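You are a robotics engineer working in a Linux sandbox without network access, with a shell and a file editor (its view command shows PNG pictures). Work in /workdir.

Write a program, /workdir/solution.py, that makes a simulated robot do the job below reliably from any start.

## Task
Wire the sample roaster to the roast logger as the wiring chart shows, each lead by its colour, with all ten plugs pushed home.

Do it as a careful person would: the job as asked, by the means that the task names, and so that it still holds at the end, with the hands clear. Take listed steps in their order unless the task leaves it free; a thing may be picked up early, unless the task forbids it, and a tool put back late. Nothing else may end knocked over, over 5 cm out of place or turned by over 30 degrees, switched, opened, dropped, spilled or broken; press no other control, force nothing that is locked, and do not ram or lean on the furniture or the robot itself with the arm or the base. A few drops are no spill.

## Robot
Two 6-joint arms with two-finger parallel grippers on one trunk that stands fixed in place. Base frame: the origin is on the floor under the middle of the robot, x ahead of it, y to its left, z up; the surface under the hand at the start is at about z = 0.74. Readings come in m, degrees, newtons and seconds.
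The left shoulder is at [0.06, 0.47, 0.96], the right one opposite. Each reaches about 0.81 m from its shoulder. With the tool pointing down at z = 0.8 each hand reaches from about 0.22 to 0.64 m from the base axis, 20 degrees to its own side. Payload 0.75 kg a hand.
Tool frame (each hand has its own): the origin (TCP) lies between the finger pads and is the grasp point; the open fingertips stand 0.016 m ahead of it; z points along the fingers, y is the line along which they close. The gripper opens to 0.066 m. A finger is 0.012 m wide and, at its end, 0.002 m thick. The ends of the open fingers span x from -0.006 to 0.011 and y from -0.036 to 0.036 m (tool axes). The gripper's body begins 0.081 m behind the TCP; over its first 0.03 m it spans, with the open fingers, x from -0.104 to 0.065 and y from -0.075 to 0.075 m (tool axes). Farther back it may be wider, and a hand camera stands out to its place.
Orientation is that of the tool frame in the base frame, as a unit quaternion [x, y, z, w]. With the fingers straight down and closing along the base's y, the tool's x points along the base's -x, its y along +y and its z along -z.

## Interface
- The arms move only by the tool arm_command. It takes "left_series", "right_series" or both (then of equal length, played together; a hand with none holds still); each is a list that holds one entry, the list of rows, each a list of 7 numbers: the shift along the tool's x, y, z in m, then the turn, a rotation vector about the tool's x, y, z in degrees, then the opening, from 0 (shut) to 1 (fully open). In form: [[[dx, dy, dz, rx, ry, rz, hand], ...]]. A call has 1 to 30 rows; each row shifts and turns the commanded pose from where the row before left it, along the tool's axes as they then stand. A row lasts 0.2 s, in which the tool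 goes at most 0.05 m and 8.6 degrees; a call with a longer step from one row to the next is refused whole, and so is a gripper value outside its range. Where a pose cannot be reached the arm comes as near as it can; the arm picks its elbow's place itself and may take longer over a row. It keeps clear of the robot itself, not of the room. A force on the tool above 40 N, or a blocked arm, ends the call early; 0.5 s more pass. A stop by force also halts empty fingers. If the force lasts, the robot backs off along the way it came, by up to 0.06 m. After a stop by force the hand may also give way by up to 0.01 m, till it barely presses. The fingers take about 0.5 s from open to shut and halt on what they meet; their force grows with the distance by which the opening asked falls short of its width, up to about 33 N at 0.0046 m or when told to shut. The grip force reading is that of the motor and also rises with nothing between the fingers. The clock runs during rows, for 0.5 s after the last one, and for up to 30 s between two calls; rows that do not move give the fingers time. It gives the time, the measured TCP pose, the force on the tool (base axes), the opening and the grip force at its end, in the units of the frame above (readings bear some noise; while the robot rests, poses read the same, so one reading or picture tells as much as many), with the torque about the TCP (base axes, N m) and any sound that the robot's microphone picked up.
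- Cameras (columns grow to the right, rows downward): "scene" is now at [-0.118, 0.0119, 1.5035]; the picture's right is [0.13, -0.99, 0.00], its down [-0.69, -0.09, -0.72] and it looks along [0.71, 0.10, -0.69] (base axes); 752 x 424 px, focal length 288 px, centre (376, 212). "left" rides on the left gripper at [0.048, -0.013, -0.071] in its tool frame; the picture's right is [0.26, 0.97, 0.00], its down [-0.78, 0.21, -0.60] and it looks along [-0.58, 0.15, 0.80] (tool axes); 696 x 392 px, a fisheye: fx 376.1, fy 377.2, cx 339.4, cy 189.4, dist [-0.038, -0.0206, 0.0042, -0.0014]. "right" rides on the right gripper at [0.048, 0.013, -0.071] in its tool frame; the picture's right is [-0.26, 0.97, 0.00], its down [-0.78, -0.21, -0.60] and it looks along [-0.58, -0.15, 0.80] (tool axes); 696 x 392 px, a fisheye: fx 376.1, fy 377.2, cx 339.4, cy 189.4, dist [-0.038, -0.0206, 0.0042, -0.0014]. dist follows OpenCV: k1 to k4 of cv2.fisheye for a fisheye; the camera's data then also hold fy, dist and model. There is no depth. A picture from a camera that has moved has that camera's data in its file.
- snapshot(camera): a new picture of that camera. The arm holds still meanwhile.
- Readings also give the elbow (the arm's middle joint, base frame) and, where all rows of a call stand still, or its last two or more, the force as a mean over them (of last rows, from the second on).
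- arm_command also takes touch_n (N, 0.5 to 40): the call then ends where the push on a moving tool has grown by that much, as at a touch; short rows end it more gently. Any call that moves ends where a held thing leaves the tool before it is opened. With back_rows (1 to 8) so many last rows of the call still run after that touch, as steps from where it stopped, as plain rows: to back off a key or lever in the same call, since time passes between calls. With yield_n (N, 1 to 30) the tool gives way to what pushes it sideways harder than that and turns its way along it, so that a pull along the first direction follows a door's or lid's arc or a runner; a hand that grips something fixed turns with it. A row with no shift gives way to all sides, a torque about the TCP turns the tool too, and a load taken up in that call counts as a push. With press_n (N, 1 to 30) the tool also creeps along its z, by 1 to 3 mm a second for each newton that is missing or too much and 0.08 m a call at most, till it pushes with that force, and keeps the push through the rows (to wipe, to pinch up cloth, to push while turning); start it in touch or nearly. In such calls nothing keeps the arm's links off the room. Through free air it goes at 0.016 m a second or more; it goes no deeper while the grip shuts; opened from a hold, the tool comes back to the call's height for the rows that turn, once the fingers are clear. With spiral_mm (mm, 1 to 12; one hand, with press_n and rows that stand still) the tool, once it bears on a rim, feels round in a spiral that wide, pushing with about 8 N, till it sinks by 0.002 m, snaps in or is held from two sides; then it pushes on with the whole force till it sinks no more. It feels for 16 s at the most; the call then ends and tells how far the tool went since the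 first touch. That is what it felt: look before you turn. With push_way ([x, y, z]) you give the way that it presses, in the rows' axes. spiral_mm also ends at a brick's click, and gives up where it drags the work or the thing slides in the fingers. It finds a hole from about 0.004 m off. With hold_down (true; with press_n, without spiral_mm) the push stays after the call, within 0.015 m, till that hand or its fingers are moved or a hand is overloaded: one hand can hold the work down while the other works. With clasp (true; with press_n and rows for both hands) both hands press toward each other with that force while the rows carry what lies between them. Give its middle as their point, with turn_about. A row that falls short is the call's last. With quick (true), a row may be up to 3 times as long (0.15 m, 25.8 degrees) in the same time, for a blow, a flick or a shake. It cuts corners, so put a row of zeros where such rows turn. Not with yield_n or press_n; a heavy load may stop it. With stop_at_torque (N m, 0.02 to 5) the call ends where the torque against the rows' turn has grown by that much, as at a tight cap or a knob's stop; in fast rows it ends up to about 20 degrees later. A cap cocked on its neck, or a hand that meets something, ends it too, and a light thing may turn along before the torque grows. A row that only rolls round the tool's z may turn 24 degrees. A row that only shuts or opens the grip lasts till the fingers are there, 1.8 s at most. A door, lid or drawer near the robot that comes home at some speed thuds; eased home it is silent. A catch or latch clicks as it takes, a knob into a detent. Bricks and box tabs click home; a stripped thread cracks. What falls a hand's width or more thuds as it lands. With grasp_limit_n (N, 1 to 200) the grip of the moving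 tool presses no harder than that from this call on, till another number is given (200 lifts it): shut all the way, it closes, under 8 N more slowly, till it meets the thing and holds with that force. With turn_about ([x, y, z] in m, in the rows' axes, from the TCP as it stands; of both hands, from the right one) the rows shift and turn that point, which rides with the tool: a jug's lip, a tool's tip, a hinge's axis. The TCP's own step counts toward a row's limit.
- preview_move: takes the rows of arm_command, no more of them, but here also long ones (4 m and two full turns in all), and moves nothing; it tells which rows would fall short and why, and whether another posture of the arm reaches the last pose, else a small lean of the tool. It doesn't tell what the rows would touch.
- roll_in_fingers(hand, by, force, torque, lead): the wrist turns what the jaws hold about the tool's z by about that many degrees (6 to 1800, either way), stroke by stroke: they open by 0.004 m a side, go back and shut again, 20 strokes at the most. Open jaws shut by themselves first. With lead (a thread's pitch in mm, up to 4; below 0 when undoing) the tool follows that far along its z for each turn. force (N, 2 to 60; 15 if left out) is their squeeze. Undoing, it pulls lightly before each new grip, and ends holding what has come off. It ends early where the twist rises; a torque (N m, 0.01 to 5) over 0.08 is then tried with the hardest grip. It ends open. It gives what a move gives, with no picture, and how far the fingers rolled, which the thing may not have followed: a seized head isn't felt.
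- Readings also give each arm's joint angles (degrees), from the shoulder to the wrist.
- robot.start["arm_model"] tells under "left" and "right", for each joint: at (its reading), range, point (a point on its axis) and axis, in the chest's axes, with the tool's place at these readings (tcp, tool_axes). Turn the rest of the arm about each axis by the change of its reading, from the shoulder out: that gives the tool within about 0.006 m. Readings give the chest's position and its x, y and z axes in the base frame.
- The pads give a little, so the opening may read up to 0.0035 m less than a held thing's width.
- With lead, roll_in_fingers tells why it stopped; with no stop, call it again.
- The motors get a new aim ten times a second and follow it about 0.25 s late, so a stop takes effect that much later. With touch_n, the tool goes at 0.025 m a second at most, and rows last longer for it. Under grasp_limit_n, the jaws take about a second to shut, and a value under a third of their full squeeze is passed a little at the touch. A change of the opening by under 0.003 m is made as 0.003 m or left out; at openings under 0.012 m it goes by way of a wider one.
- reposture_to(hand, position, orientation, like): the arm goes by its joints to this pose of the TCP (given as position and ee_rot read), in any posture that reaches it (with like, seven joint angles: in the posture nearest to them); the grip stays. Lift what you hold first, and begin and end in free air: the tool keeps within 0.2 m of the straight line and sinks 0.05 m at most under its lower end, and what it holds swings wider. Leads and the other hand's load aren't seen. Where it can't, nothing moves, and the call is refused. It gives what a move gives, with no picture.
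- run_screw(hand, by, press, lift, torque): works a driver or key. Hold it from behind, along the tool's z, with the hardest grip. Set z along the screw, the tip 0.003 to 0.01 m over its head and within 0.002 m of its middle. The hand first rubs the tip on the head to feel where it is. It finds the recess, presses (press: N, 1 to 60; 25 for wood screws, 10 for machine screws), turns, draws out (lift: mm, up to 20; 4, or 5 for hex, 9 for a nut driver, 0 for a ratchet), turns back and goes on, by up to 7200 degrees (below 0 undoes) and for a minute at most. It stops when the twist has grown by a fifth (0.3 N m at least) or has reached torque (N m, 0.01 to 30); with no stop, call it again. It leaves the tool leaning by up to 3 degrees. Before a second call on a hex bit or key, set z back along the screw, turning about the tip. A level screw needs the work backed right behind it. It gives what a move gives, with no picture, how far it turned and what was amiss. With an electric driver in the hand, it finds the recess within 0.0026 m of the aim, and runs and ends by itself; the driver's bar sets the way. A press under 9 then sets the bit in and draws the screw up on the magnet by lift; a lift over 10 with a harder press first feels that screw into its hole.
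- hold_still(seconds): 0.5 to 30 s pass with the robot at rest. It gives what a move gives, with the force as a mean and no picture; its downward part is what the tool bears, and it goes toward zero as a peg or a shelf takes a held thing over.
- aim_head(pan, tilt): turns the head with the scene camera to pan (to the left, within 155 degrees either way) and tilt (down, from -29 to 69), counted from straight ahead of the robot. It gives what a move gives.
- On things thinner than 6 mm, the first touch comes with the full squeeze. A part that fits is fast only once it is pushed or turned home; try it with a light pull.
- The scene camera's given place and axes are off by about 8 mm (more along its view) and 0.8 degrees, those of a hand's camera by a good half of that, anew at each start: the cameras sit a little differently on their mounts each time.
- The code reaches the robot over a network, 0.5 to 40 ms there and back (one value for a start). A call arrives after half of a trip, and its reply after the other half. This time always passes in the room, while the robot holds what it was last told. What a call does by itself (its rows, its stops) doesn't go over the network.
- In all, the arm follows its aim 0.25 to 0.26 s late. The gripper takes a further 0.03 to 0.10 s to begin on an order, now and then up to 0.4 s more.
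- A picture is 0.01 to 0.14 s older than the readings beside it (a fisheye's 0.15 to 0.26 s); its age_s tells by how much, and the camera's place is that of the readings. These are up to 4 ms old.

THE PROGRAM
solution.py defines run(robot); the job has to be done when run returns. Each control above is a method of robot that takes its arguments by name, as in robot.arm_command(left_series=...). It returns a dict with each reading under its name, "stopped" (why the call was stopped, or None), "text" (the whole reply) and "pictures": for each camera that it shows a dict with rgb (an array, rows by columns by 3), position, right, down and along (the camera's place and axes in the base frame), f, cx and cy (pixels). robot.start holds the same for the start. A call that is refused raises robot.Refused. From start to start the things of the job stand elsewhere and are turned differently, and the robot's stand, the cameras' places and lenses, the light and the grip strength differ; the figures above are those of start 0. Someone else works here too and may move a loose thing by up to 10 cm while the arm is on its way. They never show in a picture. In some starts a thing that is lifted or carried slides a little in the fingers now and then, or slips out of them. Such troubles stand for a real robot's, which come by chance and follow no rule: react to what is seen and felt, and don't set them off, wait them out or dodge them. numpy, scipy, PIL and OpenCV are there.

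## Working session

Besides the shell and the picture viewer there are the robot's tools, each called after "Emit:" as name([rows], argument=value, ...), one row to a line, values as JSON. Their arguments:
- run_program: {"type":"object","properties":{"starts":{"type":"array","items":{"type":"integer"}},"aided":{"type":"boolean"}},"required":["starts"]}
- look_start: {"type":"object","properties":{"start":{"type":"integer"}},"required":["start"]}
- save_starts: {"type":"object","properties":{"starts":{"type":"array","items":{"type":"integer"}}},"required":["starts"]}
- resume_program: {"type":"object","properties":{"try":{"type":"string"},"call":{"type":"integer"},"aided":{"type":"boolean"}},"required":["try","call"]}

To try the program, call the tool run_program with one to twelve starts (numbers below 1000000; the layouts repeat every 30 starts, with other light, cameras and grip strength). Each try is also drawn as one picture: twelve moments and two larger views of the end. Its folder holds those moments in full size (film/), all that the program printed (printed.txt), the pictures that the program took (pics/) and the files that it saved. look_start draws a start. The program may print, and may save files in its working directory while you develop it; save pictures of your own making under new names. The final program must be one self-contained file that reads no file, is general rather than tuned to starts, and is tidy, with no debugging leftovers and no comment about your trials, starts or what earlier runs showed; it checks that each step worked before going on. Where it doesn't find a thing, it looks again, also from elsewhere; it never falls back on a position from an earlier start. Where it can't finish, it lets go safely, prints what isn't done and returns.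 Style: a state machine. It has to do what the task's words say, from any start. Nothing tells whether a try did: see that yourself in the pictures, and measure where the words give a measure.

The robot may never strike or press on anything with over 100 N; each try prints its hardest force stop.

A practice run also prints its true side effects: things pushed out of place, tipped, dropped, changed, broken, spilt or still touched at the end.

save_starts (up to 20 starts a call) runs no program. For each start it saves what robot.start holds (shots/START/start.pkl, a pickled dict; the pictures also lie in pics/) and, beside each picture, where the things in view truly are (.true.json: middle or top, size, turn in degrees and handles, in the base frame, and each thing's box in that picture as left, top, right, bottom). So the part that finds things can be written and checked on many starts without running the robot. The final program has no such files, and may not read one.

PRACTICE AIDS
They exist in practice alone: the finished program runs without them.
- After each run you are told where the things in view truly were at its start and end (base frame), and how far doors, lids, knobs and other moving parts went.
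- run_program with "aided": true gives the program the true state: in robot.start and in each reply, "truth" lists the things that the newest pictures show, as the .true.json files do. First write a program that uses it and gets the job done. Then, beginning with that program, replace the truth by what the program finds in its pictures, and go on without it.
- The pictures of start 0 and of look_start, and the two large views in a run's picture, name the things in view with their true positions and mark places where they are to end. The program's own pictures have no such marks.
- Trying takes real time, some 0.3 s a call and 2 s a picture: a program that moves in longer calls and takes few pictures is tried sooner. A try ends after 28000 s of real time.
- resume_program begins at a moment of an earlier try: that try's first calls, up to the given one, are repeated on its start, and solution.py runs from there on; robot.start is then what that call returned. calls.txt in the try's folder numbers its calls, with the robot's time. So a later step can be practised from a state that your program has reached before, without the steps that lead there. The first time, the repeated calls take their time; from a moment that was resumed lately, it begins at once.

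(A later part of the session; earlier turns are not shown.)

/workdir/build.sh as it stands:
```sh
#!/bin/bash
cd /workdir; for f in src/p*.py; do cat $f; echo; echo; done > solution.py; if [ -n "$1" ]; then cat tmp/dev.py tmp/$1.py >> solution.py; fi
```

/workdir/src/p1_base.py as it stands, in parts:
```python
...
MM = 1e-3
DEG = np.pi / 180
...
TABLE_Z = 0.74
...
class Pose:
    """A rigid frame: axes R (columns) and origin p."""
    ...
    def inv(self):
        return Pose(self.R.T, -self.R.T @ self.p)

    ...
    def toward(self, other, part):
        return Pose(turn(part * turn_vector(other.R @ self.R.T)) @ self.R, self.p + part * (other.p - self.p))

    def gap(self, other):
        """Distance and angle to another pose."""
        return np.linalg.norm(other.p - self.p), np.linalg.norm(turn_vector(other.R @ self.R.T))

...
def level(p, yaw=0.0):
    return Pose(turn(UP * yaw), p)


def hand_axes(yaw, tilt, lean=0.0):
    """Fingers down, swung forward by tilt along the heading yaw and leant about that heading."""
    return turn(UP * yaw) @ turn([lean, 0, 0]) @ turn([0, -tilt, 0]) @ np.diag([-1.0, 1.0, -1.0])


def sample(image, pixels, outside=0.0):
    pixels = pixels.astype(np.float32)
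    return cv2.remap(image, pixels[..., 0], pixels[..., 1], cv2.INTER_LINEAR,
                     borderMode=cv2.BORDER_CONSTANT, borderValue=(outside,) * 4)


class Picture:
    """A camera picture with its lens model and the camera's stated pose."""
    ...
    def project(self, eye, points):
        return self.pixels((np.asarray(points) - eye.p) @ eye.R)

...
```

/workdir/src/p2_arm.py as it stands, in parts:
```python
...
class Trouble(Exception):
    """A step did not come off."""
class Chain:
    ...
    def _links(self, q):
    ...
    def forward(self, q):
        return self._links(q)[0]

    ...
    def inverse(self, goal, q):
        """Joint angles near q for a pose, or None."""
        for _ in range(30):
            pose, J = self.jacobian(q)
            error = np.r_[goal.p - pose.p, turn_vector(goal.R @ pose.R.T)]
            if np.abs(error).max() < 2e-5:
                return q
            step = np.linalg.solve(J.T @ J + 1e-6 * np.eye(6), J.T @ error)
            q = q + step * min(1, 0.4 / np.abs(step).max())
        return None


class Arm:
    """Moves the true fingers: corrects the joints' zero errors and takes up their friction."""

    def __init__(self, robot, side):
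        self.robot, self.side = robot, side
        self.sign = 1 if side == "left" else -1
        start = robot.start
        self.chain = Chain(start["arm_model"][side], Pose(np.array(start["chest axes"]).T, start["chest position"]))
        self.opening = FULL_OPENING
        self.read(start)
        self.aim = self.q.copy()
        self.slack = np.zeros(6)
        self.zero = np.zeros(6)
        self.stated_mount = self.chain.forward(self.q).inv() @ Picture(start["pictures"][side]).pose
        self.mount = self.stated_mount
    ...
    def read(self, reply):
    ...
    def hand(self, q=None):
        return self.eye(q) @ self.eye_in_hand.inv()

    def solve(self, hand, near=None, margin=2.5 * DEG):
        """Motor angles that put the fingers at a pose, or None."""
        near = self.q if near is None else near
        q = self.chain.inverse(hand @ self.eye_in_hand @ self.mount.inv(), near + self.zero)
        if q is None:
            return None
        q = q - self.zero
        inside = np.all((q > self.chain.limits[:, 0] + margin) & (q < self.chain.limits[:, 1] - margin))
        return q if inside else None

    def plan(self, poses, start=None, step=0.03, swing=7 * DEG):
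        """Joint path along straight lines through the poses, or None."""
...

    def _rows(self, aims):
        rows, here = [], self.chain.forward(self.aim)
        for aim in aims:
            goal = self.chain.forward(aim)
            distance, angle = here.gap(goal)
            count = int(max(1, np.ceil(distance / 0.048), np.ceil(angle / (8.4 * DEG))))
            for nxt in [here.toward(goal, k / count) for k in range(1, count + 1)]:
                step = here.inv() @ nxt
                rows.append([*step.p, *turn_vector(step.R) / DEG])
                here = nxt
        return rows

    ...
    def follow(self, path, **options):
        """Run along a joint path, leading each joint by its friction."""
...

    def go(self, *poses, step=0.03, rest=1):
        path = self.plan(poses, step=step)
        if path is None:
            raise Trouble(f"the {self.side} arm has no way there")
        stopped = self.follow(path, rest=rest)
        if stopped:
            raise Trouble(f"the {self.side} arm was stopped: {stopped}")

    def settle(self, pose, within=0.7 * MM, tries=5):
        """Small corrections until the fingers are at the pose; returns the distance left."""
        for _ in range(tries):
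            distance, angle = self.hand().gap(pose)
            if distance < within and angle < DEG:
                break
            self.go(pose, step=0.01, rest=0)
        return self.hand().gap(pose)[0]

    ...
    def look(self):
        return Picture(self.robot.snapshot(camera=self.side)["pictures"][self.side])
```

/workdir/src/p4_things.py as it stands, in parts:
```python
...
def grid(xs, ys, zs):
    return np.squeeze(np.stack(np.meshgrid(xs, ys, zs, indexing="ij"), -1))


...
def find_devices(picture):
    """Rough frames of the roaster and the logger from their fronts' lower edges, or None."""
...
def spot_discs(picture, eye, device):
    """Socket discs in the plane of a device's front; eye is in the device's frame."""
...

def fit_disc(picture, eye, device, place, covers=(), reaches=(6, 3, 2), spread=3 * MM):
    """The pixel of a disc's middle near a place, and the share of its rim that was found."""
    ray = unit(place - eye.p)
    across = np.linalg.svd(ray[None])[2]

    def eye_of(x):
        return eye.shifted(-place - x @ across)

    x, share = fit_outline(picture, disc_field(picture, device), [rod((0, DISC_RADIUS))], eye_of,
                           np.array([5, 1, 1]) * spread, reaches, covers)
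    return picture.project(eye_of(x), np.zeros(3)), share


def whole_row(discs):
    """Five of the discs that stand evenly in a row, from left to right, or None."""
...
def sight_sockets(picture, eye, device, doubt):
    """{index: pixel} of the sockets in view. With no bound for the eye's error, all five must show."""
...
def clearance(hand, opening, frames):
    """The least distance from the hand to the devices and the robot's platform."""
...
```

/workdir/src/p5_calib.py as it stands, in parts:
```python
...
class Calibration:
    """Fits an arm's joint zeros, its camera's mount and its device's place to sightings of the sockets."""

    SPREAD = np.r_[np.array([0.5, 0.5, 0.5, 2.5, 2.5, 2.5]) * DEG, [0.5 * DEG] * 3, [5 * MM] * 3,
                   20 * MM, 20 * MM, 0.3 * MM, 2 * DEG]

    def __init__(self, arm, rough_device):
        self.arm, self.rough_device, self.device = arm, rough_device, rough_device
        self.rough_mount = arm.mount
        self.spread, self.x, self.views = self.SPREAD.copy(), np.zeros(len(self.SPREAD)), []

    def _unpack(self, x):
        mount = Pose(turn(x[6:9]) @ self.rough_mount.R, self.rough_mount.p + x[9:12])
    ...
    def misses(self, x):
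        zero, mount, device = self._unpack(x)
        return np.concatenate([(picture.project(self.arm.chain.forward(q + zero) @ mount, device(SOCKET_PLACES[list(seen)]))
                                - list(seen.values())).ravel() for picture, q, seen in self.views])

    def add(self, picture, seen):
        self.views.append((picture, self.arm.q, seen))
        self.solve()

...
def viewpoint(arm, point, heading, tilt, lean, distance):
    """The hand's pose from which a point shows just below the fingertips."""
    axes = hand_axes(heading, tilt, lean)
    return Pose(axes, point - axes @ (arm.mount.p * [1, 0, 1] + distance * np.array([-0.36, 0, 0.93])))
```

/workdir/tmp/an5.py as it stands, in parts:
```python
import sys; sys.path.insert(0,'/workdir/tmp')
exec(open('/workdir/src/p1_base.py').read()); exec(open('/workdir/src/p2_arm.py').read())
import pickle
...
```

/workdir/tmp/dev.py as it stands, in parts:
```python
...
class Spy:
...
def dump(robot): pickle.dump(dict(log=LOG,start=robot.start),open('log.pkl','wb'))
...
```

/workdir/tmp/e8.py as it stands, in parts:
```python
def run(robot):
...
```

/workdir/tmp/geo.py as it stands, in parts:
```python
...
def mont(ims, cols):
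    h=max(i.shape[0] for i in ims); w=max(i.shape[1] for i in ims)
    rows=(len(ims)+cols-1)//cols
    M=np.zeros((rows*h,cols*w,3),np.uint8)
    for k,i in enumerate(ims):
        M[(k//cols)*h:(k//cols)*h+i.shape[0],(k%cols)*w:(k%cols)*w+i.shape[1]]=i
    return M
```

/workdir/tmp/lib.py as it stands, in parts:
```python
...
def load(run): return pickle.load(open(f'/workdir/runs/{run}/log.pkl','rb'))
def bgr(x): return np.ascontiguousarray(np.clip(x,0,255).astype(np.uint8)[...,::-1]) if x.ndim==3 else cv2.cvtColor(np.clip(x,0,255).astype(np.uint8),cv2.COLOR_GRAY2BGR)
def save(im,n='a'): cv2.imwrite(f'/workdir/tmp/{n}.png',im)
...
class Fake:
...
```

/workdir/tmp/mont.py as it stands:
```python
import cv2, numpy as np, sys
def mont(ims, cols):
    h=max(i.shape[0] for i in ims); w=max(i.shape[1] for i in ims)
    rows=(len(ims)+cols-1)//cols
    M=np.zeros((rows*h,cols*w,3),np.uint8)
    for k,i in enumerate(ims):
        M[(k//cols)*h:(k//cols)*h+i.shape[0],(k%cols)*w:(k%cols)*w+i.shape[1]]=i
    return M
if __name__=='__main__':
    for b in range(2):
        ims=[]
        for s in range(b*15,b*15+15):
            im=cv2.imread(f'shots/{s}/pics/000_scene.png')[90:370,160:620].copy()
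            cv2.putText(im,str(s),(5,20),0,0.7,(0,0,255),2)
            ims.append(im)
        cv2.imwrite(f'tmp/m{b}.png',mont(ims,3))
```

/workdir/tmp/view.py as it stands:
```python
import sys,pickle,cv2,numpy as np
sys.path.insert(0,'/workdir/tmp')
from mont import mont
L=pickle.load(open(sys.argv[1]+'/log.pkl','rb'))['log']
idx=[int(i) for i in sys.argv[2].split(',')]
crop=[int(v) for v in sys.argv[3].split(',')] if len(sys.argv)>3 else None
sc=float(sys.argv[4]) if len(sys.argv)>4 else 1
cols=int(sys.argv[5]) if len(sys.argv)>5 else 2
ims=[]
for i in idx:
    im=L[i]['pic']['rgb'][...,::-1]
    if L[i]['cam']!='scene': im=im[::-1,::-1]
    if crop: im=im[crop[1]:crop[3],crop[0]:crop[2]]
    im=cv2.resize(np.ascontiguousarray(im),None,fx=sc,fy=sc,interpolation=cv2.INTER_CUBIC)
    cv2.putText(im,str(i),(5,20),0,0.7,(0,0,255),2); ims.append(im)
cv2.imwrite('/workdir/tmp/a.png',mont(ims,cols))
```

View /workdir/tmp/a.png

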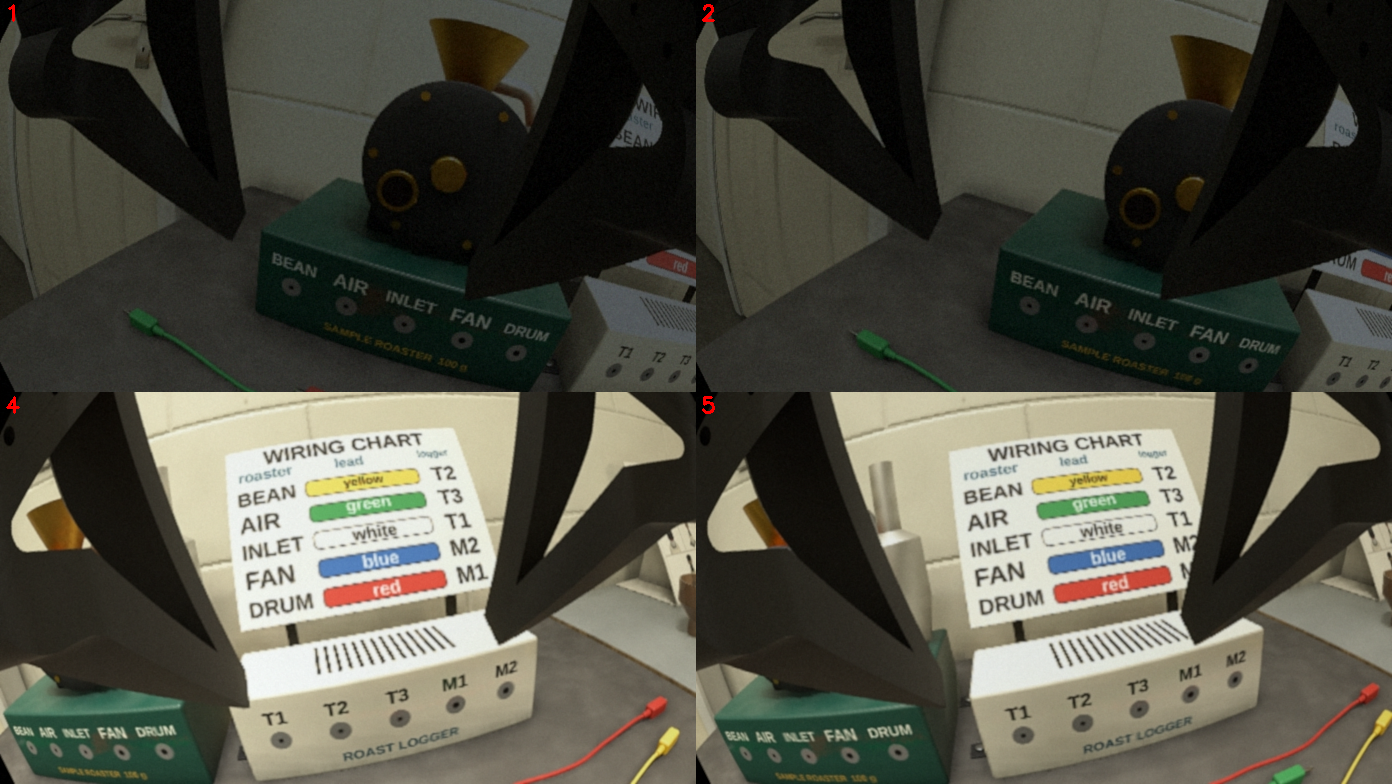

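```bash
cd /workdir && cat > tmp/an20.py <<'E'
from lib import *
ims=[]
for s in (27,8):
    D=load(f'015_start{s}'); L=D['log']
    dev=find_devices(Picture(L[0]['pic']))
    for i,name in ((1,'roaster'),(4,'logger')):
        a=Arm(Fake(D),L[i]['cam']); a.read(L[i]['read']); p=Picture(L[i]['pic'])
        eye=dev[name].inv()@a.eye()
        d=spot_discs(p,eye,name); print(s,name,np.array(d)*1000)
        row=whole_row(d); print(row is not None)
        for x in row or []: print(fit_disc(p,eye,name,x))
        points = grid(0, np.arange(-0.2, 0.2, MM), np.arange(-0.1, 0.1, MM))
        ims.append(np.ascontiguousarray(bgr(sample(p.rgb,p.project(eye,points))*1.5).transpose(1,0,2)[::-1,::-1]))
save(cv2.resize(mont(ims,2),None,fx=1.5,fy=1.5))
E
cd tmp && python3 an20.py
```

```text
27 roaster [[   0.   75.   -6.]
 [   0.  -87.  -22.]
 [   0.  -32.  -16.]
 [   0.   22.  -11.]
 [   0. -145.  -27.]]
True
(array([404.32, 104.38]), np.float64(0.9565217391304348))
(array([349.17,  85.03]), np.float64(0.8333333333333334))
(array([291.57,  67.84]), np.float64(0.5833333333333334))
(array([234.45,  51.86]), np.float64(0.6086956521739131))
(array([178.44,  39.29]), np.float64(0.38095238095238093))
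27 logger [[   0.    0.  -44.]
 [   0.   56.  -41.]
 [   0.  -57.  -47.]
 [   0. -116.  -50.]
 [   0. -175.  -53.]
 [   0. -112.   57.]
 [   0. -109.  -21.]]
True
(array([414.02,  42.62]), np.float64(0.9090909090909091))
(array([354.18,  51.91]), np.float64(0.5909090909090909))
(array([295.26,  63.97]), np.float64(0.6363636363636364))
(array([238.81,  77.83]), np.float64(0.55))
(array([190.34,  92.75]), np.float64(0.5555555555555556))
8 roaster [[   0.  138.  -53.]
 [   0.   16.  -42.]
 [   0.  -43.  -37.]
 [   0. -100.  -31.]
 [   0.   76.  -47.]
 [   0.  158.  -27.]
 [   0.  119.  -23.]]
True
(array([461.84,  79.11]), np.float64(0.45))
(array([401.96,  67.46]), np.float64(0.38095238095238093))
(array([342.39,  52.68]), np.float64(0.4090909090909091))
(array([279.15,  43.72]), np.float64(0.391304347826087))
(array([217.58,  40.32]), np.float64(0.45454545454545453))
8 logger [[   0.   92.  -42.]
 [   0.   35.  -42.]
 [   0.  -24.  -43.]
 [   0.  -82.  -43.]
 [   0. -142.  -44.]
 [   0.  -87.   67.]]
True
(array([446.17,  32.81]), np.float64(0.8636363636363636))
(array([388.08,  43.39]), np.float64(0.6363636363636364))
(array([325.43,  56.26]), np.float64(0.5454545454545454))
(array([267.91,  71.41]), np.float64(0.5714285714285714))
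(array([215.15,  89.72]), np.float64(0.55))
```

View /workdir/tmp/a.png

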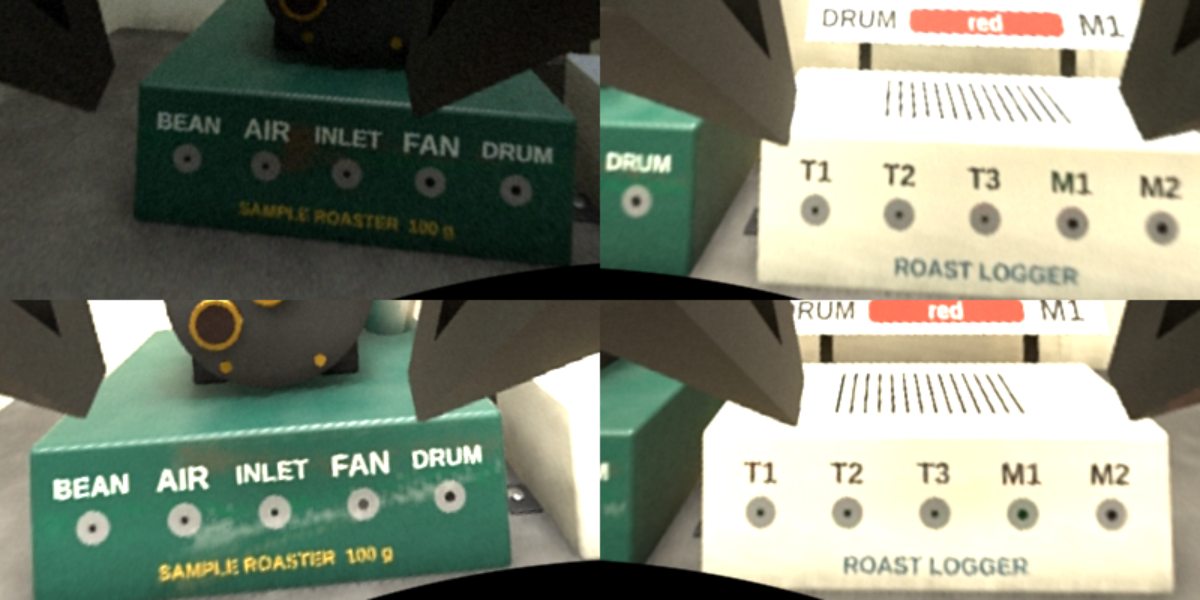

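```bash
cd /workdir && python3 - <<'E'
s=open('src/p4_things.py').read()
s=s.replace('''                           np.array([5, 1, 1]) * spread, reaches, covers)''','''                           np.array([0.2 * np.linalg.norm(place - eye.p), spread, spread]), reaches, covers)''')
s=s.replace("reaches=(6, 3, 2), spread=3 * MM","reaches=(4, 3, 2), spread=3 * MM")
open('src/p4_things.py','w').write(s)
E
cd tmp && python3 an20.py | grep -v '^ \['
```

```text
27 roaster [[   0.   75.   -6.]
True
(array([404.24, 104.29]), np.float64(1.0))
(array([349.43,  85.13]), np.float64(1.0))
(array([291.26,  67.09]), np.float64(1.0))
(array([233.4 ,  51.05]), np.float64(1.0))
(array([179.21,  38.18]), np.float64(1.0))
27 logger [[   0.    0.  -44.]
True
(array([414.11,  42.89]), np.float64(1.0))
(array([354.65,  52.5 ]), np.float64(1.0))
(array([295.25,  64.73]), np.float64(1.0))
(array([239.62,  78.62]), np.float64(1.0))
(array([189.71,  93.05]), np.float64(1.0))
8 roaster [[   0.  138.  -53.]
True
(array([460.12,  80.03]), np.float64(1.0))
(array([403.97,  66.62]), np.float64(1.0))
(array([342.08,  54.65]), np.float64(1.0))
(array([278.4 ,  45.21]), np.float64(1.0))
(array([216.93,  39.03]), np.float64(1.0))
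8 logger [[   0.   92.  -42.]
True
(array([446.38,  32.62]), np.float64(1.0))
(array([387.05,  43.16]), np.float64(1.0))
(array([326.12,  56.77]), np.float64(1.0))
(array([267.68,  72.31]), np.float64(1.0))
(array([214.39,  88.97]), np.float64(1.0))
```

```bash
cd /workdir && cat > tmp/an21.py <<'E'
from lib import *
D=load('015_start27')
for side,ys in (('left',(0.09,0.2,0.31)),('right',(-0.01,-0.12,-0.22))):
    a=Arm(Fake(D),side); s=a.sign
    q0=a.plan([Pose(hand_axes(0,0),[0.27,s*0.47,1.03])])[-1]
    print(side,np.degrees(a.chain.limits).T)
    for x in (0.48,0.545):
      for y in ys:
        dev=level([x,y,0.782]); out=[]
        for yy,h,t,l,d in ((0,0,35,0,.33),(0,0,30,20,.3),(0,0,32,20,.22),(0,0,12,0,.24),(-.03,-35,30,0,.2),(.06,0,32,0,.13),(-.06,0,32,25,.13),(.05,25,45,-15,.17),(.07,50,25,0,.2)):
            g=dev@viewpoint(a,np.array([0,s*yy,0]),s*h*DEG,t*DEG,-s*l*DEG,d)
            cl=clearance(g,0.066,{'roaster' if s>0 else 'logger':dev}); P=a.plan([g],q0)
            out.append('%3d/%s'%(cl*1000,'--' if P is None else '%2d'%np.degrees(P[-1][1])))
        print(x,y,' '.join(out))
E
cd tmp && python3 an21.py; grep -n "Trouble\|way" ../runs/015_start0/printed.txt | head
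```

```text
left [[-175. -104.    2. -175. -105. -175.]
 [ 175.   70.  178.  175.  126.  175.]]
0.48 0.09 123/13 119/ 1  88/15  13/29  44/21  12/30  12/35  31/48  19/42
0.48 0.2 123/-3 119/-13  88/ 3  13/14  44/10  12/20  12/--  31/33  19/26
0.48 0.31 123/-22 119/-25  88/--  13/ 4  44/ 3  12/13  12/--  31/23  19/15
0.545 0.09 144/17 143/ 8  88/21  13/39  44/29  12/37  12/42  31/55  19/54
0.545 0.2 144/ 1 143/-4  88/11  13/23  44/18  12/27  12/32  31/39  19/35
0.545 0.31 144/-13 143/-12  88/ 5  13/14  44/12  12/21  12/25  31/29  19/24
right [[-175. -104.    2. -175. -105. -175.]
 [ 175.   70.  178.  175.  126.  175.]]
0.48 -0.01 121/27 117/13  88/25 101/44  46/31  12/39  12/46  31/--  36/--
0.48 -0.12 121/ 9 117/-2  88/12 101/24  46/18  12/27  12/32  31/44  36/37
0.48 -0.22 121/-6 117/-15  88/-- 101/12  46/ 9  12/18  12/--  31/31  36/24
0.545 -0.01 142/31 156/18  88/31 101/--  46/39  12/47  12/54  31/--  36/--
0.545 -0.12 142/13 156/ 4  88/18 101/33  46/25  12/34  12/39  31/50  36/47
0.545 -0.22 142/ 0 156/-6  88/10 101/21  46/17  12/26  12/30  31/37  36/33
11:    raise Trouble(f"the {self.side} arm has no way there")
12:<run_path>.Trouble: the right arm has no way there
```

```bash
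cd /workdir && cat > tmp/an21.py <<'E'
from lib import *
D=load('015_start27')
for side,ys in (('right',(-0.01,-0.22)),):
    a=Arm(Fake(D),side); s=a.sign
    q0=a.plan([Pose(hand_axes(0,0),[0.27,s*0.47,1.03])])[-1]
    print(np.degrees(q0),a.chain.points,a.chain.axes)
    for x in (0.48,0.545):
      for y in ys:
        dev=level([x,y,0.782]); out=[]
        for yy,h,t,l,d in ((0,0,35,0,.33),(0,0,30,20,.3),(0,0,32,20,.22),(0,0,12,0,.24),(-.03,-35,30,0,.2),(.06,0,32,0,.13),(-.06,0,32,25,.13),(.05,25,45,-15,.17),(.07,50,25,0,.2)):
            g=dev@viewpoint(a,np.array([0,s*yy,0]),s*h*DEG,t*DEG,-s*l*DEG,d)
            q=q0; here=a.hand(q0)
            for k in range(1,41):
                q=a.chain.inverse(here.toward(g,k/40),q)
                if q is None: break
            print(x,y,g.p,None if q is None else np.degrees(q), a.plan([g],q0) is not None)
E
cd tmp && python3 an21.py
```

```text
[ -0.03 -28.12 122.51  -0.    85.66  -0.08] [[ 0.06 -0.47  0.91]
 [ 0.06 -0.47  0.96]
 [ 0.13 -0.38  1.24]
 [ 0.26 -0.23  1.24]
 [ 0.32 -0.15  1.24]
 [ 0.32 -0.15  1.14]] [[ 0.    0.    1.  ]
 [-0.77  0.63  0.  ]
 [-0.77  0.63  0.  ]
 [ 0.63  0.77 -0.  ]
 [-0.77  0.63  0.  ]
 [-0.01 -0.01 -1.  ]]
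0.48 -0.01 [ 0.29 -0.01  0.93] [ 76.4   27.42  82.45 -37.53  66.08  90.8 ] True
0.48 -0.01 [ 0.32 -0.06  0.92] [ 64.98  13.54 107.2  -35.74  34.06  95.89] True
0.48 -0.01 [ 0.38 -0.04  0.87] [ 59.67  25.61  99.83 -41.61  27.85  98.15] True
0.48 -0.01 [ 0.41 -0.01  0.92] [ 56.19  44.85  47.69 -10.04  80.88  57.17] True
0.48 -0.01 [ 0.41 -0.03  0.87] [ 54.78  31.98  86.19 -17.31  34.59  31.65] True
0.48 -0.01 [ 0.45 -0.07  0.82] [ 54.25  39.92  82.05 -37.69  44.64  78.44] True
0.48 -0.01 [0.45 0.03 0.82] [ 56.24  46.43  73.65 -33.16  26.11  89.1 ] True
0.48 -0.01 [ 0.42 -0.02  0.83] [ 65.51  69.4   28.72 -45.06  95.22  85.44] False
0.48 -0.01 [ 0.43 -0.03  0.87] None False
0.48 -0.22 [ 0.29 -0.22  0.93] [ 65.98  -6.55 130.6  -43.66  49.3   93.31] True
0.48 -0.22 [ 0.32 -0.27  0.92] [ 40.58 -15.87 142.85 -18.03  18.79  61.25] True
0.48 -0.22 [ 0.38 -0.25  0.87] [ 36.39   2.32 136.71 -48.55   6.16  88.97] False
0.48 -0.22 [ 0.41 -0.22  0.92] [ 39.06  12.45 101.69  -8.97  56.84  43.33] True
0.48 -0.22 [ 0.41 -0.24  0.87] [ 32.94   9.23 123.95   3.53  16.92  -5.2 ] True
0.48 -0.22 [ 0.45 -0.28  0.82] [ 33.4   18.96 121.5  -55.62  20.67  83.01] True
0.48 -0.22 [ 0.45 -0.18  0.82] [  37.45   24.22  117.62 -125.84    2.62  169.77] False
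0.48 -0.22 [ 0.42 -0.23  0.83] [ 53.45  31.8  104.28 -55.48  62.22 107.67] True
0.48 -0.22 [ 0.43 -0.24  0.87] [ 43.1   24.67  95.74 -27.97  63.94 106.5 ] True
0.545 -0.01 [ 0.35 -0.01  0.93] [ 69.03  31.13  76.16 -36.55  63.93  82.93] True
0.545 -0.01 [ 0.39 -0.06  0.92] [ 56.88  18.71  99.24 -28.35  32.66  82.3 ] True
0.545 -0.01 [ 0.45 -0.04  0.87] [ 52.73  31.33  89.66 -31.56  27.96  82.49] True
0.545 -0.01 [ 0.47 -0.01  0.92] None False
0.545 -0.01 [ 0.48 -0.03  0.87] [ 48.85  39.33  72.79 -10.91  39.15  20.51] True
0.545 -0.01 [ 0.52 -0.07  0.82] [ 48.58  47.4   67.49 -32.52  47.57  67.11] True
0.545 -0.01 [0.52 0.03 0.82] [ 50.68  54.46  57.6  -20.68  31.04  72.14] True
0.545 -0.01 [ 0.49 -0.02  0.83] None False
0.545 -0.01 [ 0.5  -0.03  0.87] None False
0.545 -0.22 [ 0.35 -0.22  0.93] [ 54.79  -0.94 124.1  -42.8   43.54  83.1 ] True
0.545 -0.22 [ 0.39 -0.27  0.92] [ 31.49  -6.02 132.93  -1.54  17.6   38.17] True
0.545 -0.22 [ 0.45 -0.25  0.87] [ 29.55  10.33 125.08  -3.77   7.48  38.85] True
0.545 -0.22 [ 0.47 -0.22  0.92] [33.82 21.63 87.74 -7.59 60.86 36.91] True
0.545 -0.22 [ 0.48 -0.24  0.87] [ 27.63  17.53 110.98   9.83  22.03 -15.56] True
0.545 -0.22 [ 0.52 -0.28  0.82] [ 28.28  26.25 108.09 -41.75  22.12  64.08] True
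0.545 -0.22 [ 0.52 -0.18  0.82] [ 32.03  30.95 104.41  15.19   5.11  24.6 ] True
0.545 -0.22 [ 0.49 -0.23  0.83] [ 46.91  37.5   92.86 -56.    61.5   99.27] True
0.545 -0.22 [ 0.5  -0.24  0.87] [ 37.88  33.13  81.03 -27.19  67.34  98.81] True
```

```bash
cd /workdir && python3 - <<'E'
s=open('src/p2_arm.py').read()
s=s.replace('''            q = q + step * min(1, 0.4 / np.abs(step).max())
        return None

''','''            q = q + step * min(1, 0.4 / np.abs(step).max())
        return None

    def posture(self, goal):
        """Joint angles for a pose with the elbow up and the wrist bent downward, or None."""
        wrist = goal(self.tcp.inv()(self.points[4]))
        reach = wrist - self.points[0]
        q = np.array([np.arctan2(reach[1], reach[0]) * self.axes[0, 2], 0.3, 1.5, 0, 0, 0])
        for _ in range(12):
            pose, axes, points = self._links(q)
            if np.linalg.norm(wrist - points[4]) < 1e-4:
                frame = np.array([axes[3], axes[4], np.cross(axes[3], axes[4])]).T
                q[3:] = Rotation.from_matrix(frame.T @ goal.R @ pose.R.T @ frame).as_euler("XYX")
                return self.inverse(goal, q * [1, 1, 1, 1, 1, np.sign(axes[3] @ axes[5])])
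            q[:3] += np.clip(np.linalg.solve(np.cross(axes[:3], points[4] - points[:3]).T, wrist - points[4]), -0.5, 0.5)
        return None

''')
a=s.index('    def solve(self, hand'); b=s.index('    def _rows(')
s=s[:a]+'''    def solve(self, hand, near=None):
        """Motor angles that put the fingers at a pose, or None."""
        goal = hand @ self.eye_in_hand @ self.mount.inv()
        q = self.chain.posture(goal) if near is None else self.chain.inverse(goal, near + self.zero)
        return None if q is None or self.leeway(q - self.zero) < 0 else q - self.zero

    def leeway(self, q):
        """How far a posture is from the joints' limits, a stretched elbow and a straight wrist."""
        if q is None:
            return -np.inf
        limits = self.chain.limits
        return min(np.min(q - limits[:, 0]) - 2 * DEG, np.min(limits[:, 1] - q) - 2 * DEG,
                   (q[2] - 24 * DEG) / 2, (q[4] - 8 * DEG) / 2)

    def plan(self, poses, start=None, step=0.03):
        """Joint path along straight lines through the poses, or None."""
        q = self.q if start is None else start
        here, path = self.hand(q), []
        for goal in poses:
            distance, angle = here.gap(goal)
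            count = int(max(1, np.ceil(distance / step), np.ceil(angle / (7 * DEG))))
            for k in range(1, count + 1):
                nxt = self.solve(here.toward(goal, k / count), q)
                if nxt is None or np.abs(nxt - q).max() > 30 * DEG:
                    return None
                q = nxt
                path.append(q)
            here = goal
        return path

    def sweep(self, poses, step=0.04):
        """Joint path that turns the joints evenly from pose to pose, or None."""
        path = [self.q]
        for goal in poses:
            q = self.solve(goal)
            if q is None:
                return None
            count = int(max(self.hand(path[-1]).gap(goal)[0] / step, np.abs(q - path[-1]).max() / (7 * DEG))) + 1
            path += list(np.linspace(path[-1], q, count + 1)[1:])
        return path[1:]

'''+s[b:]
a=s.index('    def go(self'); b=s.index('    def settle(')
s=s[:a]+'''    def run(self, path, rest=1):
        if path is None:
            raise Trouble(f"the {self.side} arm has no way there")
        stopped = self.follow(path, rest=rest)
        if stopped:
            raise Trouble(f"the {self.side} arm was stopped: {stopped}")

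    def go(self, *poses, step=0.03, rest=1):
        self.run(self.plan(poses, step=step), rest)

'''+s[b:]
open('src/p2_arm.py','w').write(s)

s=open('src/p4_things.py').read()
s+='''

def travel(arm, goal, frames, rest=1, step=0.04):
    """Bring the hand to a pose through free air, by way of higher places where it has to."""
    here = arm.hand()
    keep = min(20 * MM, clearance(here, arm.opening, frames) - 3 * MM, clearance(goal, arm.opening, frames) - 3 * MM)
    floor = min(here.p[2], goal.p[2], TABLE_Z + 0.1) - 8 * MM
    for rise in (0, 0.03, 0.06, 0.12):
        lifted = [Pose(pose.R, [pose.p[0] + (0.36 - pose.p[0]) * 3 * rise, pose.p[1], pose.p[2] + rise])
                  for pose in (here, goal)]
        for poses in ([goal],) if rise == 0 else ([lifted[1], goal], [lifted[0], goal], [*lifted, goal]):
            path = arm.sweep(poses, step)
            if path and all(hand.p[2] > floor and clearance(hand, arm.opening, frames) > keep
                            for hand in map(arm.hand, path)):
                return arm.run(path, rest)
    raise Trouble(f"the {arm.side} arm has no clear way")
'''
open('src/p4_things.py','w').write(s)
E
cat > tmp/an21.py <<'E'
from lib import *
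import time
D=load('015_start27'); rng=np.random.default_rng(0)
for side in ('left','right'):
    a=Arm(Fake(D),side); t=time.time(); bad=0
    for _ in range(200):
        q=rng.uniform([-30,-30,30,-150,10,-170],[90,68,140,150,120,170])*DEG
        r=a.chain.posture(a.chain.forward(q))
        if r is None or np.abs(r-q).max()>1e-3: bad+=1; print(q/DEG,r)
    print(side,bad,(time.time()-t)/200)
E
cd tmp && python3 an21.py
```

```text
[  84.02  -27.01   37.27 -141.66   83.25  -95.12] [-1.67 -0.37  0.65  0.76  1.1  -1.97]
left 1 0.0026290881633758544
[  -1.42  -29.57   33.62  147.02   36.97 -156.12] [ 3.11 -0.26  0.59 -1.12  0.37 -2.11]
[ 23.62 -29.15  36.64  54.59  86.17  25.57] [-2.73 -0.32  0.64 -2.16  1.76  0.81]
right 2 0.0026038408279418944
```

```bash
cd /workdir && python3 - <<'E'
s=open('src/p5_calib.py').read()
s=s.replace("20 * MM, 20 * MM, 0.3 * MM, 2 * DEG]","30 * MM, 30 * MM, 0.3 * MM, 2 * DEG]")
s+='''

def calibrate(arm, name, frames):
    """Look at a device's sockets from many sides; updates the arm and the device's frame."""
    fit = Calibration(arm, frames[name])

    def views(sideways, headings, tilts, leans, distances):
        for y, heading, tilt, lean, distance in itertools.product(sideways, headings, tilts, leans, distances):
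            hand = fit.device @ viewpoint(arm, [0, y, 0], heading * DEG, tilt * DEG, -arm.sign * lean * DEG, distance)
            q = arm.solve(hand) if clearance(hand, arm.opening, frames) > (0.02 if fit.views else 0.07) else None
            if arm.leeway(q) > 5 * DEG:
                yield hand, q

    def look_from(hand):
        try:
            travel(arm, hand, frames, rest=2)
        except Trouble:
            return
        picture = arm.look()
        seen = sight_sockets(picture, fit.device.inv() @ arm.eye(), name, 0.02 if fit.views else None)
        if len(seen) >= (2 if fit.views else 5):
            fit.add(picture, seen)
            frames[name] = fit.device

    for hand, _ in views((0, 0.04, -0.04), (0,), (35, 25), (10, -10), (0.33,)):
        look_from(hand)
        if fit.views:
            break
    else:
        raise Trouble(f"the sockets of the {name} were not found")
    tried = [arm.q]
    while len(fit.views) < 7 and len(tried) < 12:
        near = len(fit.views) > 2 and len(fit.views) % 2
        choice = views((-0.05, 0.05), (-30, 0, 30), (15, 30, 42), (-15, 5, 25), (0.15,) if near else (0.24,))
        hand, q = max(choice, key=lambda view: np.linalg.norm((view[1] - tried) / [1, 1, 1, 2, 1, 2], axis=1).min(),
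                      default=(None, None))
        if hand is None:
            break
        tried.append(q)
        look_from(hand)
    return fit
'''
open('src/p5_calib.py','w').write(s)
E
cat > tmp/e8.py <<'E'
def run(robot):
    robot=Spy(robot)
    L,R=Arm(robot,'left'),Arm(robot,'right')
    park={L:Pose(hand_axes(0,0),[0.27,0.48,1.03]),R:Pose(hand_axes(0,0),[0.27,-0.45,1.03])}
    for a in (L,R): a.go(park[a])
    robot.aim_head(pan=3,tilt=50); dev=find_devices(Picture(robot.snapshot(camera='scene')['pictures']['scene']))
    for a,name in ((L,'roaster'),(R,'logger')):
        d0=dev[name]
        C=calibrate(a,name,dev)
        print(name,[len(v[2]) for v in C.views],'rms %.2f'%C.misses(C.x).std(),a.zero/DEG,a.mount.p*1000,C.device.p*1000,'%.1f'%(C.device.yaw/DEG),robot.n)
        travel(a,park[a],dev)
    dump(robot)
E
./build.sh e8
```

```text
(no output)
```

Emit:
run_program(starts=[0,27,8,13], aided=true)

```text
start 0: the program crashed; ended at 61 s after 30 calls; force stops 0; side effects: none; picture: runs/016_start0/film.png
truly, at the start (base frame, m): yellow lead middle [0.346, 0.24, 0.743]; yellow plug middle [0.366, 0.542, 0.747], turned -4.0 degrees; yellow plug middle [0.326, -0.063, 0.747], turned -4.0 degrees; green lead middle [0.491, 0.148, 0.743]; green plug middle [0.513, 0.45, 0.747], turned -4.0 degrees; green plug middle [0.471, -0.154, 0.747], turned 1.0 degrees; white lead middle [0.294, 0.078, 0.743]; white plug middle [0.288, 0.377, 0.747], turned -3.0 degrees; white plug middle [0.301, -0.221, 0.747], turned -1.0 degrees; blue lead middle [0.289, 0.075, 0.744]; blue plug middle [0.33, 0.371, 0.747], turned -8.0 degrees; blue plug middle [0.246, -0.221, 0.747], turned -7.0 degrees; red lead middle [0.451, 0.22,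 0.743]; red plug middle [0.413, 0.519, 0.747], turned 7.0 degrees; red plug middle [0.492, -0.078, 0.747], turned 11.0 degrees
truly, at the end (base frame, m): yellow lead middle [0.346, 0.24, 0.743]; yellow plug middle [0.366, 0.542, 0.747], turned -4.0 degrees; yellow plug middle [0.326, -0.063, 0.747], turned -4.0 degrees; green lead middle [0.491, 0.148, 0.743]; green plug middle [0.513, 0.45, 0.747], turned -4.0 degrees; green plug middle [0.471, -0.154, 0.747], turned 1.0 degrees; white lead middle [0.294, 0.078, 0.743]; white plug middle [0.288, 0.377, 0.747], turned -3.0 degrees; white plug middle [0.301, -0.221, 0.747], turned -1.0 degrees; blue lead middle [0.289, 0.075, 0.744]; blue plug middle [0.33, 0.371, 0.747], turned -8.0 degrees; blue plug middle [0.246, -0.221, 0.747], turned -7.0 degrees; red lead middle [0.451, 0.22, 0.743]; red plug middle [0.413, 0.519, 0.747], turned 7.0 degrees; red plug middle [0.492, -0.078, 0.747], turned 11.0 degrees
roaster [5, 4, 5, 4, 5, 4, 5] rms 0.50 [ 0.01  0.89 -0.66 -2.89  2.06 -2.78] [ 39.58 -13.43 -66.42] [533.92 304.62 782.35] 0.7 19
Traceback (most recent call last):
  File "solution.py", line 781, in run
    C=calibrate(a,name,dev)
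  File "solution.py", line 729, in calibrate
    raise Trouble(f"the sockets of the {name} were not found")
<run_path>.Trouble: the sockets of the logger were not found

start 27: the program ran to its end; ended at 83 s after 36 calls; force stops 0; side effects: none; picture: runs/016_start27/film.png
truly, at the start (base frame, m): yellow lead middle [0.357, -0.041, 0.743]; yellow plug middle [0.302, 0.257, 0.747], turned 11.0 degrees; yellow plug middle [0.412, -0.339, 0.747], turned 10.0 degrees; green lead middle [0.448, 0.097, 0.744]; green plug middle [0.454, 0.4, 0.747], turned 1.0 degrees; green plug middle [0.424, -0.205, 0.747], turned -7.0 degrees; white lead middle [0.285, -0.021, 0.743]; white plug middle [0.235, 0.278, 0.747], turned 10.0 degrees; white plug middle [0.336, -0.32, 0.747], turned 10.0 degrees; blue lead middle [0.307, 0.038, 0.744]; blue plug middle [0.334, 0.337, 0.747], turned -5.0 degrees; blue plug middle [0.279, -0.261, 0.747], turned -3.0 degrees; red lead middle [0.451, -0.068, 0.743]; red plug middle [0.458, 0.232, 0.75], turned -8.0 degrees; red plug middle [0.459, -0.368, 0.747], turned -1.0 degrees
truly, at the end (base frame, m): yellow lead middle [0.357, -0.041, 0.743]; yellow plug middle [0.302, 0.257, 0.747], turned 11.0 degrees; yellow plug middle [0.412, -0.339, 0.747], turned 10.0 degrees; green lead middle [0.448, 0.097, 0.744]; green plug middle [0.454, 0.4, 0.747], turned 1.0 degrees; green plug middle [0.424, -0.205, 0.747], turned -7.0 degrees; white lead middle [0.285, -0.021, 0.743]; white plug middle [0.235, 0.278, 0.747], turned 10.0 degrees; white plug middle [0.336, -0.32, 0.747], turned 10.0 degrees; blue lead middle [0.307, 0.038, 0.744]; blue plug middle [0.334, 0.337, 0.747], turned -5.0 degrees;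 blue plug middle [0.279, -0.261, 0.747], turned -3.0 degrees; red lead middle [0.451, -0.068, 0.743]; red plug middle [0.458, 0.232, 0.75], turned -8.0 degrees; red plug middle [0.459, -0.368, 0.747], turned -1.0 degrees; new ring burr middle [0.376, -0.55, 0.751], turned -90.0 degrees
roaster [5, 5, 5, 3, 5, 5, 5] rms 0.27 [-0.    0.45 -0.21  0.02  1.09  5.84] [ 50.16 -15.35 -73.71] [531.88 196.18 782.11] 0.2 18
logger [5, 4, 5, 4, 3, 2, 3] rms 0.39 [ 0.12  0.85 -0.36 -5.88 -1.41  1.44] [ 41.25  15.99 -68.79] [ 549.76 -134.45  781.97] -1.7 35

start 8: the program ran to its end; ended at 76 s after 34 calls; force stops 0; side effects: none; picture: runs/016_start8/film.png
truly, at the start (base frame, m): yellow lead middle [0.311, 0.002, 0.743]; yellow plug middle [0.303, 0.298, 0.747], turned -7.0 degrees; yellow plug middle [0.323, -0.294, 0.747], turned -7.0 degrees; green lead middle [0.474, 0.116, 0.743]; green plug middle [0.48, 0.417, 0.747], turned -5.0 degrees; green plug middle [0.475, -0.183, 0.747], turned -9.0 degrees; white lead middle [0.449, -0.059, 0.744]; white plug middle [0.507, 0.238, 0.747], turned -15.0 degrees; white plug middle [0.42, -0.36, 0.747], turned -3.0 degrees; blue lead middle [0.346, 0.162, 0.744]; blue plug middle [0.396, 0.457, 0.747], turned -10.0 degrees; blue plug middle [0.272, -0.128, 0.747], turned -11.0 degrees; red lead middle [0.439, -0.029, 0.743]; red plug middle [0.423, 0.27, 0.747], turned 3.0 degrees; red plug middle [0.459, -0.327, 0.747], turned 2.0 degrees
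truly, at the end (base frame, m): yellow lead middle [0.311, 0.002, 0.743]; yellow plug middle [0.303, 0.298, 0.747], turned -7.0 degrees; yellow plug middle [0.323, -0.294, 0.747], turned -7.0 degrees; green lead middle [0.474, 0.116, 0.743]; green plug middle [0.48, 0.417, 0.747], turned -5.0 degrees; green plug middle [0.475, -0.183, 0.747], turned -9.0 degrees; white lead middle [0.449, -0.059, 0.744]; white plug middle [0.507, 0.238, 0.747], turned -15.0 degrees; white plug middle [0.42, -0.36, 0.747], turned -3.0 degrees; blue lead middle [0.346, 0.162, 0.744]; blue plug middle [0.396, 0.457, 0.747], turned -10.0 degrees; blue plug middle [0.272, -0.128, 0.747], turned -11.0 degrees; red lead middle [0.439, -0.029, 0.743]; red plug middle [0.423, 0.27, 0.747], turned 3.0 degrees; red plug middle [0.459, -0.327, 0.747], turned 2.0 degrees; new ring burr middle [0.376, -0.55, 0.751], turned -90.0 degrees
roaster [5, 5, 5, 3, 5, 5, 5] rms 0.24 [ 0.11  0.35  0.16 -3.53  1.07 -0.81] [ 46.22 -13.05 -70.59] [534.88 206.51 782.11] 1.1 18
logger [5, 3, 4, 3, 5, 2, 3] rms 0.29 [-0.03  0.76 -0.65 -3.45 -0.8   1.36] [ 45.99  17.55 -72.31] [ 548.07 -127.9   782.1 ] -0.9 33

start 13: the program ran to its end; ended at 131 s after 49 calls; force stops 0; side effects: none; picture: runs/016_start13/film.png
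truly, at the start (base frame, m): yellow lead middle [0.302, -0.051, 0.743]; yellow plug middle [0.281, 0.252, 0.747], turned 4.0 degrees; yellow plug middle [0.323, -0.353, 0.747], turned 4.0 degrees; green lead middle [0.499, 0.127, 0.743]; green plug middle [0.547, 0.426, 0.747], turned -9.0 degrees; green plug middle [0.449, -0.171, 0.747], turned -12.0 degrees; white lead middle [0.462, -0.077, 0.743]; white plug middle [0.457, 0.226, 0.747], turned 1.0 degrees; white plug middle [0.464, -0.379, 0.747], turned 1.0 degrees; blue lead middle [0.279, 0.074, 0.744]; blue plug middle [0.329, 0.358, 0.747], turned -4.0 degrees; blue plug middle [0.271, -0.2, 0.747], turned 30.0 degrees; red lead middle [0.372, -0.035, 0.743]; red plug middle [0.333, 0.263, 0.747], turned 7.0 degrees; red plug middle [0.411, -0.333, 0.747], turned 7.0 degrees
truly, at the end (base frame, m): yellow lead middle [0.302, -0.051, 0.743]; yellow plug middle [0.281, 0.252, 0.747], turned 4.0 degrees; yellow plug middle [0.323, -0.353, 0.747], turned 4.0 degrees; green lead middle [0.499, 0.127, 0.743]; green plug middle [0.547, 0.426, 0.747], turned -9.0 degrees; green plug middle [0.449, -0.171, 0.747], turned -12.0 degrees; white lead middle [0.462, -0.077, 0.743]; white plug middle [0.457, 0.226, 0.747], turned 1.0 degrees; white plug middle [0.464, -0.379, 0.747], turned 1.0 degrees; blue lead middle [0.279, 0.074, 0.744]; blue plug middle [0.329, 0.358, 0.747], turned -4.0 degrees; blue plug middle [0.271, -0.2, 0.747], turned 30.0 degrees; red lead middle [0.372, -0.035, 0.743]; red plug middle [0.333, 0.263, 0.747], turned 7.0 degrees; red plug middle [0.411, -0.333, 0.747], turned 7.0 degrees; new ring burr middle [0.376, -0.55, 0.751], turned -90.0 degrees
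roaster [5, 4, 5, 5, 5, 3, 4] rms 2.15 [-0.12  0.16  0.04  3.21 -2.24  2.37] [ 35.45  -6.56 -61.92] [539.34 185.97 781.87] -0.6 24
logger [5, 3, 3, 3, 5, 3, 2] rms 4.74 [-0.18 -0.85 -0.21  0.73  1.54  2.42] [ 55.96  15.94 -56.54] [ 536.22 -109.39  781.94] 2.4 48
```

```bash
cd /workdir && cat runs/016_start13/calls.txt | cut -c1-150 | head -52; ls runs/016_start0/pics | tail -30
```

```text
1 3.0 s arm_command
2 6.1 s arm_command
3 7.3 s aim_head
4 7.3 s snapshot
5 11.7 s arm_command
6 11.7 s snapshot
7 18.6 s arm_command
8 25.1 s arm_command
9 28.8 s arm_command
10 28.9 s snapshot
11 35.9 s arm_command
12 42.5 s arm_command
13 47.4 s arm_command
14 47.4 s snapshot
15 50.7 s arm_command
16 50.7 s snapshot
17 55.7 s arm_command
18 55.7 s snapshot
19 62.6 s arm_command
20 64.8 s arm_command
21 64.8 s snapshot
22 71.8 s arm_command
23 72.9 s arm_command
24 72.9 s snapshot
25 75.8 s arm_command
26 79.4 s arm_command
27 79.4 s snapshot
28 86.0 s arm_command
29 86.1 s snapshot
30 93.1 s arm_command
31 93.8 s arm_command
32 93.9 s snapshot
33 96.4 s arm_command
34 96.5 s snapshot
35 100.6 s arm_command
36 100.6 s snapshot
37 107.4 s arm_command
38 107.4 s snapshot
39 113.6 s arm_command
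40 113.6 s snapshot
41 116.6 s arm_command
42 116.6 s snapshot
43 121.2 s arm_command
44 121.2 s snapshot
45 124.3 s arm_command
46 124.3 s snapshot
47 127.7 s arm_command
48 127.7 s snapshot
49 130.9 s arm_command
000_right.json
000_right.png
000_scene.json
000_scene.png
005_scene.json
005_scene.png
007_left.json
007_left.png
010_left.json
010_left.png
014_left.json
014_left.png
016_left.json
016_left.png
019_left.json
019_left.png
021_left.json
021_left.png
024_left.json
024_left.png
028_right.json
028_right.png
030_right.json
030_right.png
032_right.json
032_right.png
035_right.json
035_right.png
037_right.json
037_right.png
```

```bash
cd /workdir && python3 - <<'E'
import pickle,numpy as np
L=pickle.load(open('runs/016_start13/log.pkl','rb'))['log']
for i,l in enumerate(L):
    print(i,l['n'],l['cam'],l['pic'].get('age_s'),l['read'].get(l['cam']+'_joint angles'),l['read']['time'],[x for x in l['read']['text'].split('\n') if not x.startswith(('left_','right_','chest','head','time'))])
E
python3 tmp/view.py runs/016_start13 1,2,3,4,5,6,7,8,9,10,11,12 0,0,696,392 0.55 4
```

```text
0 4 scene 0.026 None 7.3 []
1 6 left 0.226 [53.2, -5.0, 0.0, 129.8, -43.0, 34.3, 88.8] 11.7 ["left joints allow a turn about the tool's z of: [260.0, -80.0]"]
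2 10 left 0.216 [34.2, 5.4, 0.0, 144.0, -161.2, 17.7, -163.0] 28.8 ["left joints allow a turn about the tool's z of: [10.0, -340.0]"]
3 14 left 0.215 [63.4, 60.4, 0.0, 38.8, -45.5, 98.5, 85.6] 47.4 ["left joints allow a turn about the tool's z of: [260.0, -90.0]"]
4 16 left 0.237 [43.6, 39.2, 0.0, 75.6, -24.8, 58.2, 19.7] 50.7 ["left joints allow a turn about the tool's z of: [190.0, -150.0]"]
5 18 left 0.225 [1.1, 10.9, 0.0, 133.4, 82.9, 39.7, -96.0] 55.7 ["left joints allow a turn about the tool's z of: [80.0, -270.0]"]
6 21 left 0.217 [53.2, 36.5, 0.0, 96.3, -73.8, 43.0, 143.8] 64.8 ["left joints allow a turn about the tool's z of: [320.0, -30.0]"]
7 24 left 0.224 [4.8, 21.2, 0.0, 95.1, 28.7, 66.6, -38.9] 72.9 ["left joints allow a turn about the tool's z of: [130.0, -210.0]"]
8 27 right 0.202 [60.3, 6.5, 0.0, 115.9, -42.7, 39.1, 92.3] 79.4 ["right joints allow a turn about the tool's z of: [80.0, -260.0]"]
9 29 right 0.199 [17.3, 15.0, 0.0, 129.9, 96.8, 26.6, -95.4] 86.0 ["right joints allow a turn about the tool's z of: [270.0, -80.0]"]
10 32 right 0.187 [66.9, 61.3, 0.0, 35.9, -43.2, 84.5, 100.2] 93.8 ["right joints allow a turn about the tool's z of: [70.0, -270.0]"]
11 34 right 0.209 [49.3, 41.8, 0.0, 77.1, -29.5, 40.5, 65.6] 96.4 ["right joints allow a turn about the tool's z of: [110.0, -240.0]"]
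12 36 right 0.207 [17.6, 23.1, 0.0, 92.1, 31.9, 56.8, -29.5] 100.6 ["right joints allow a turn about the tool's z of: [200.0, -140.0]"]
13 38 right 0.186 [48.2, 13.1, 0.0, 129.7, -118.5, 18.7, 165.2] 107.4 ["right joints allow a turn about the tool's z of: [10.0, -340.0]"]
14 40 right 0.191 [33.4, 10.3, 0.0, 114.8, 5.0, 23.1, -4.0] 113.6 ["right joints allow a turn about the tool's z of: [180.0, -170.0]"]
15 42 right 0.191 [50.0, 39.6, 0.0, 59.0, -21.8, 82.1, 46.8] 116.6 ["right joints allow a turn about the tool's z of: [120.0, -220.0]"]
16 44 right 0.204 [51.4, 34.0, 0.0, 99.6, -72.3, 38.6, 141.9] 121.2 ["right joints allow a turn about the tool's z of: [30.0, -310.0]"]
17 46 right 0.196 [43.6, 27.7, 0.0, 108.5, -80.8, 18.8, 74.9] 124.3 ["right joints allow a turn about the tool's z of: [100.0, -250.0]"]
18 48 right 0.188 [44.1, 23.3, 0.0, 86.5, -20.9, 58.8, 15.7] 127.7 ["right joints allow a turn about the tool's z of: [160.0, -190.0]"]
```

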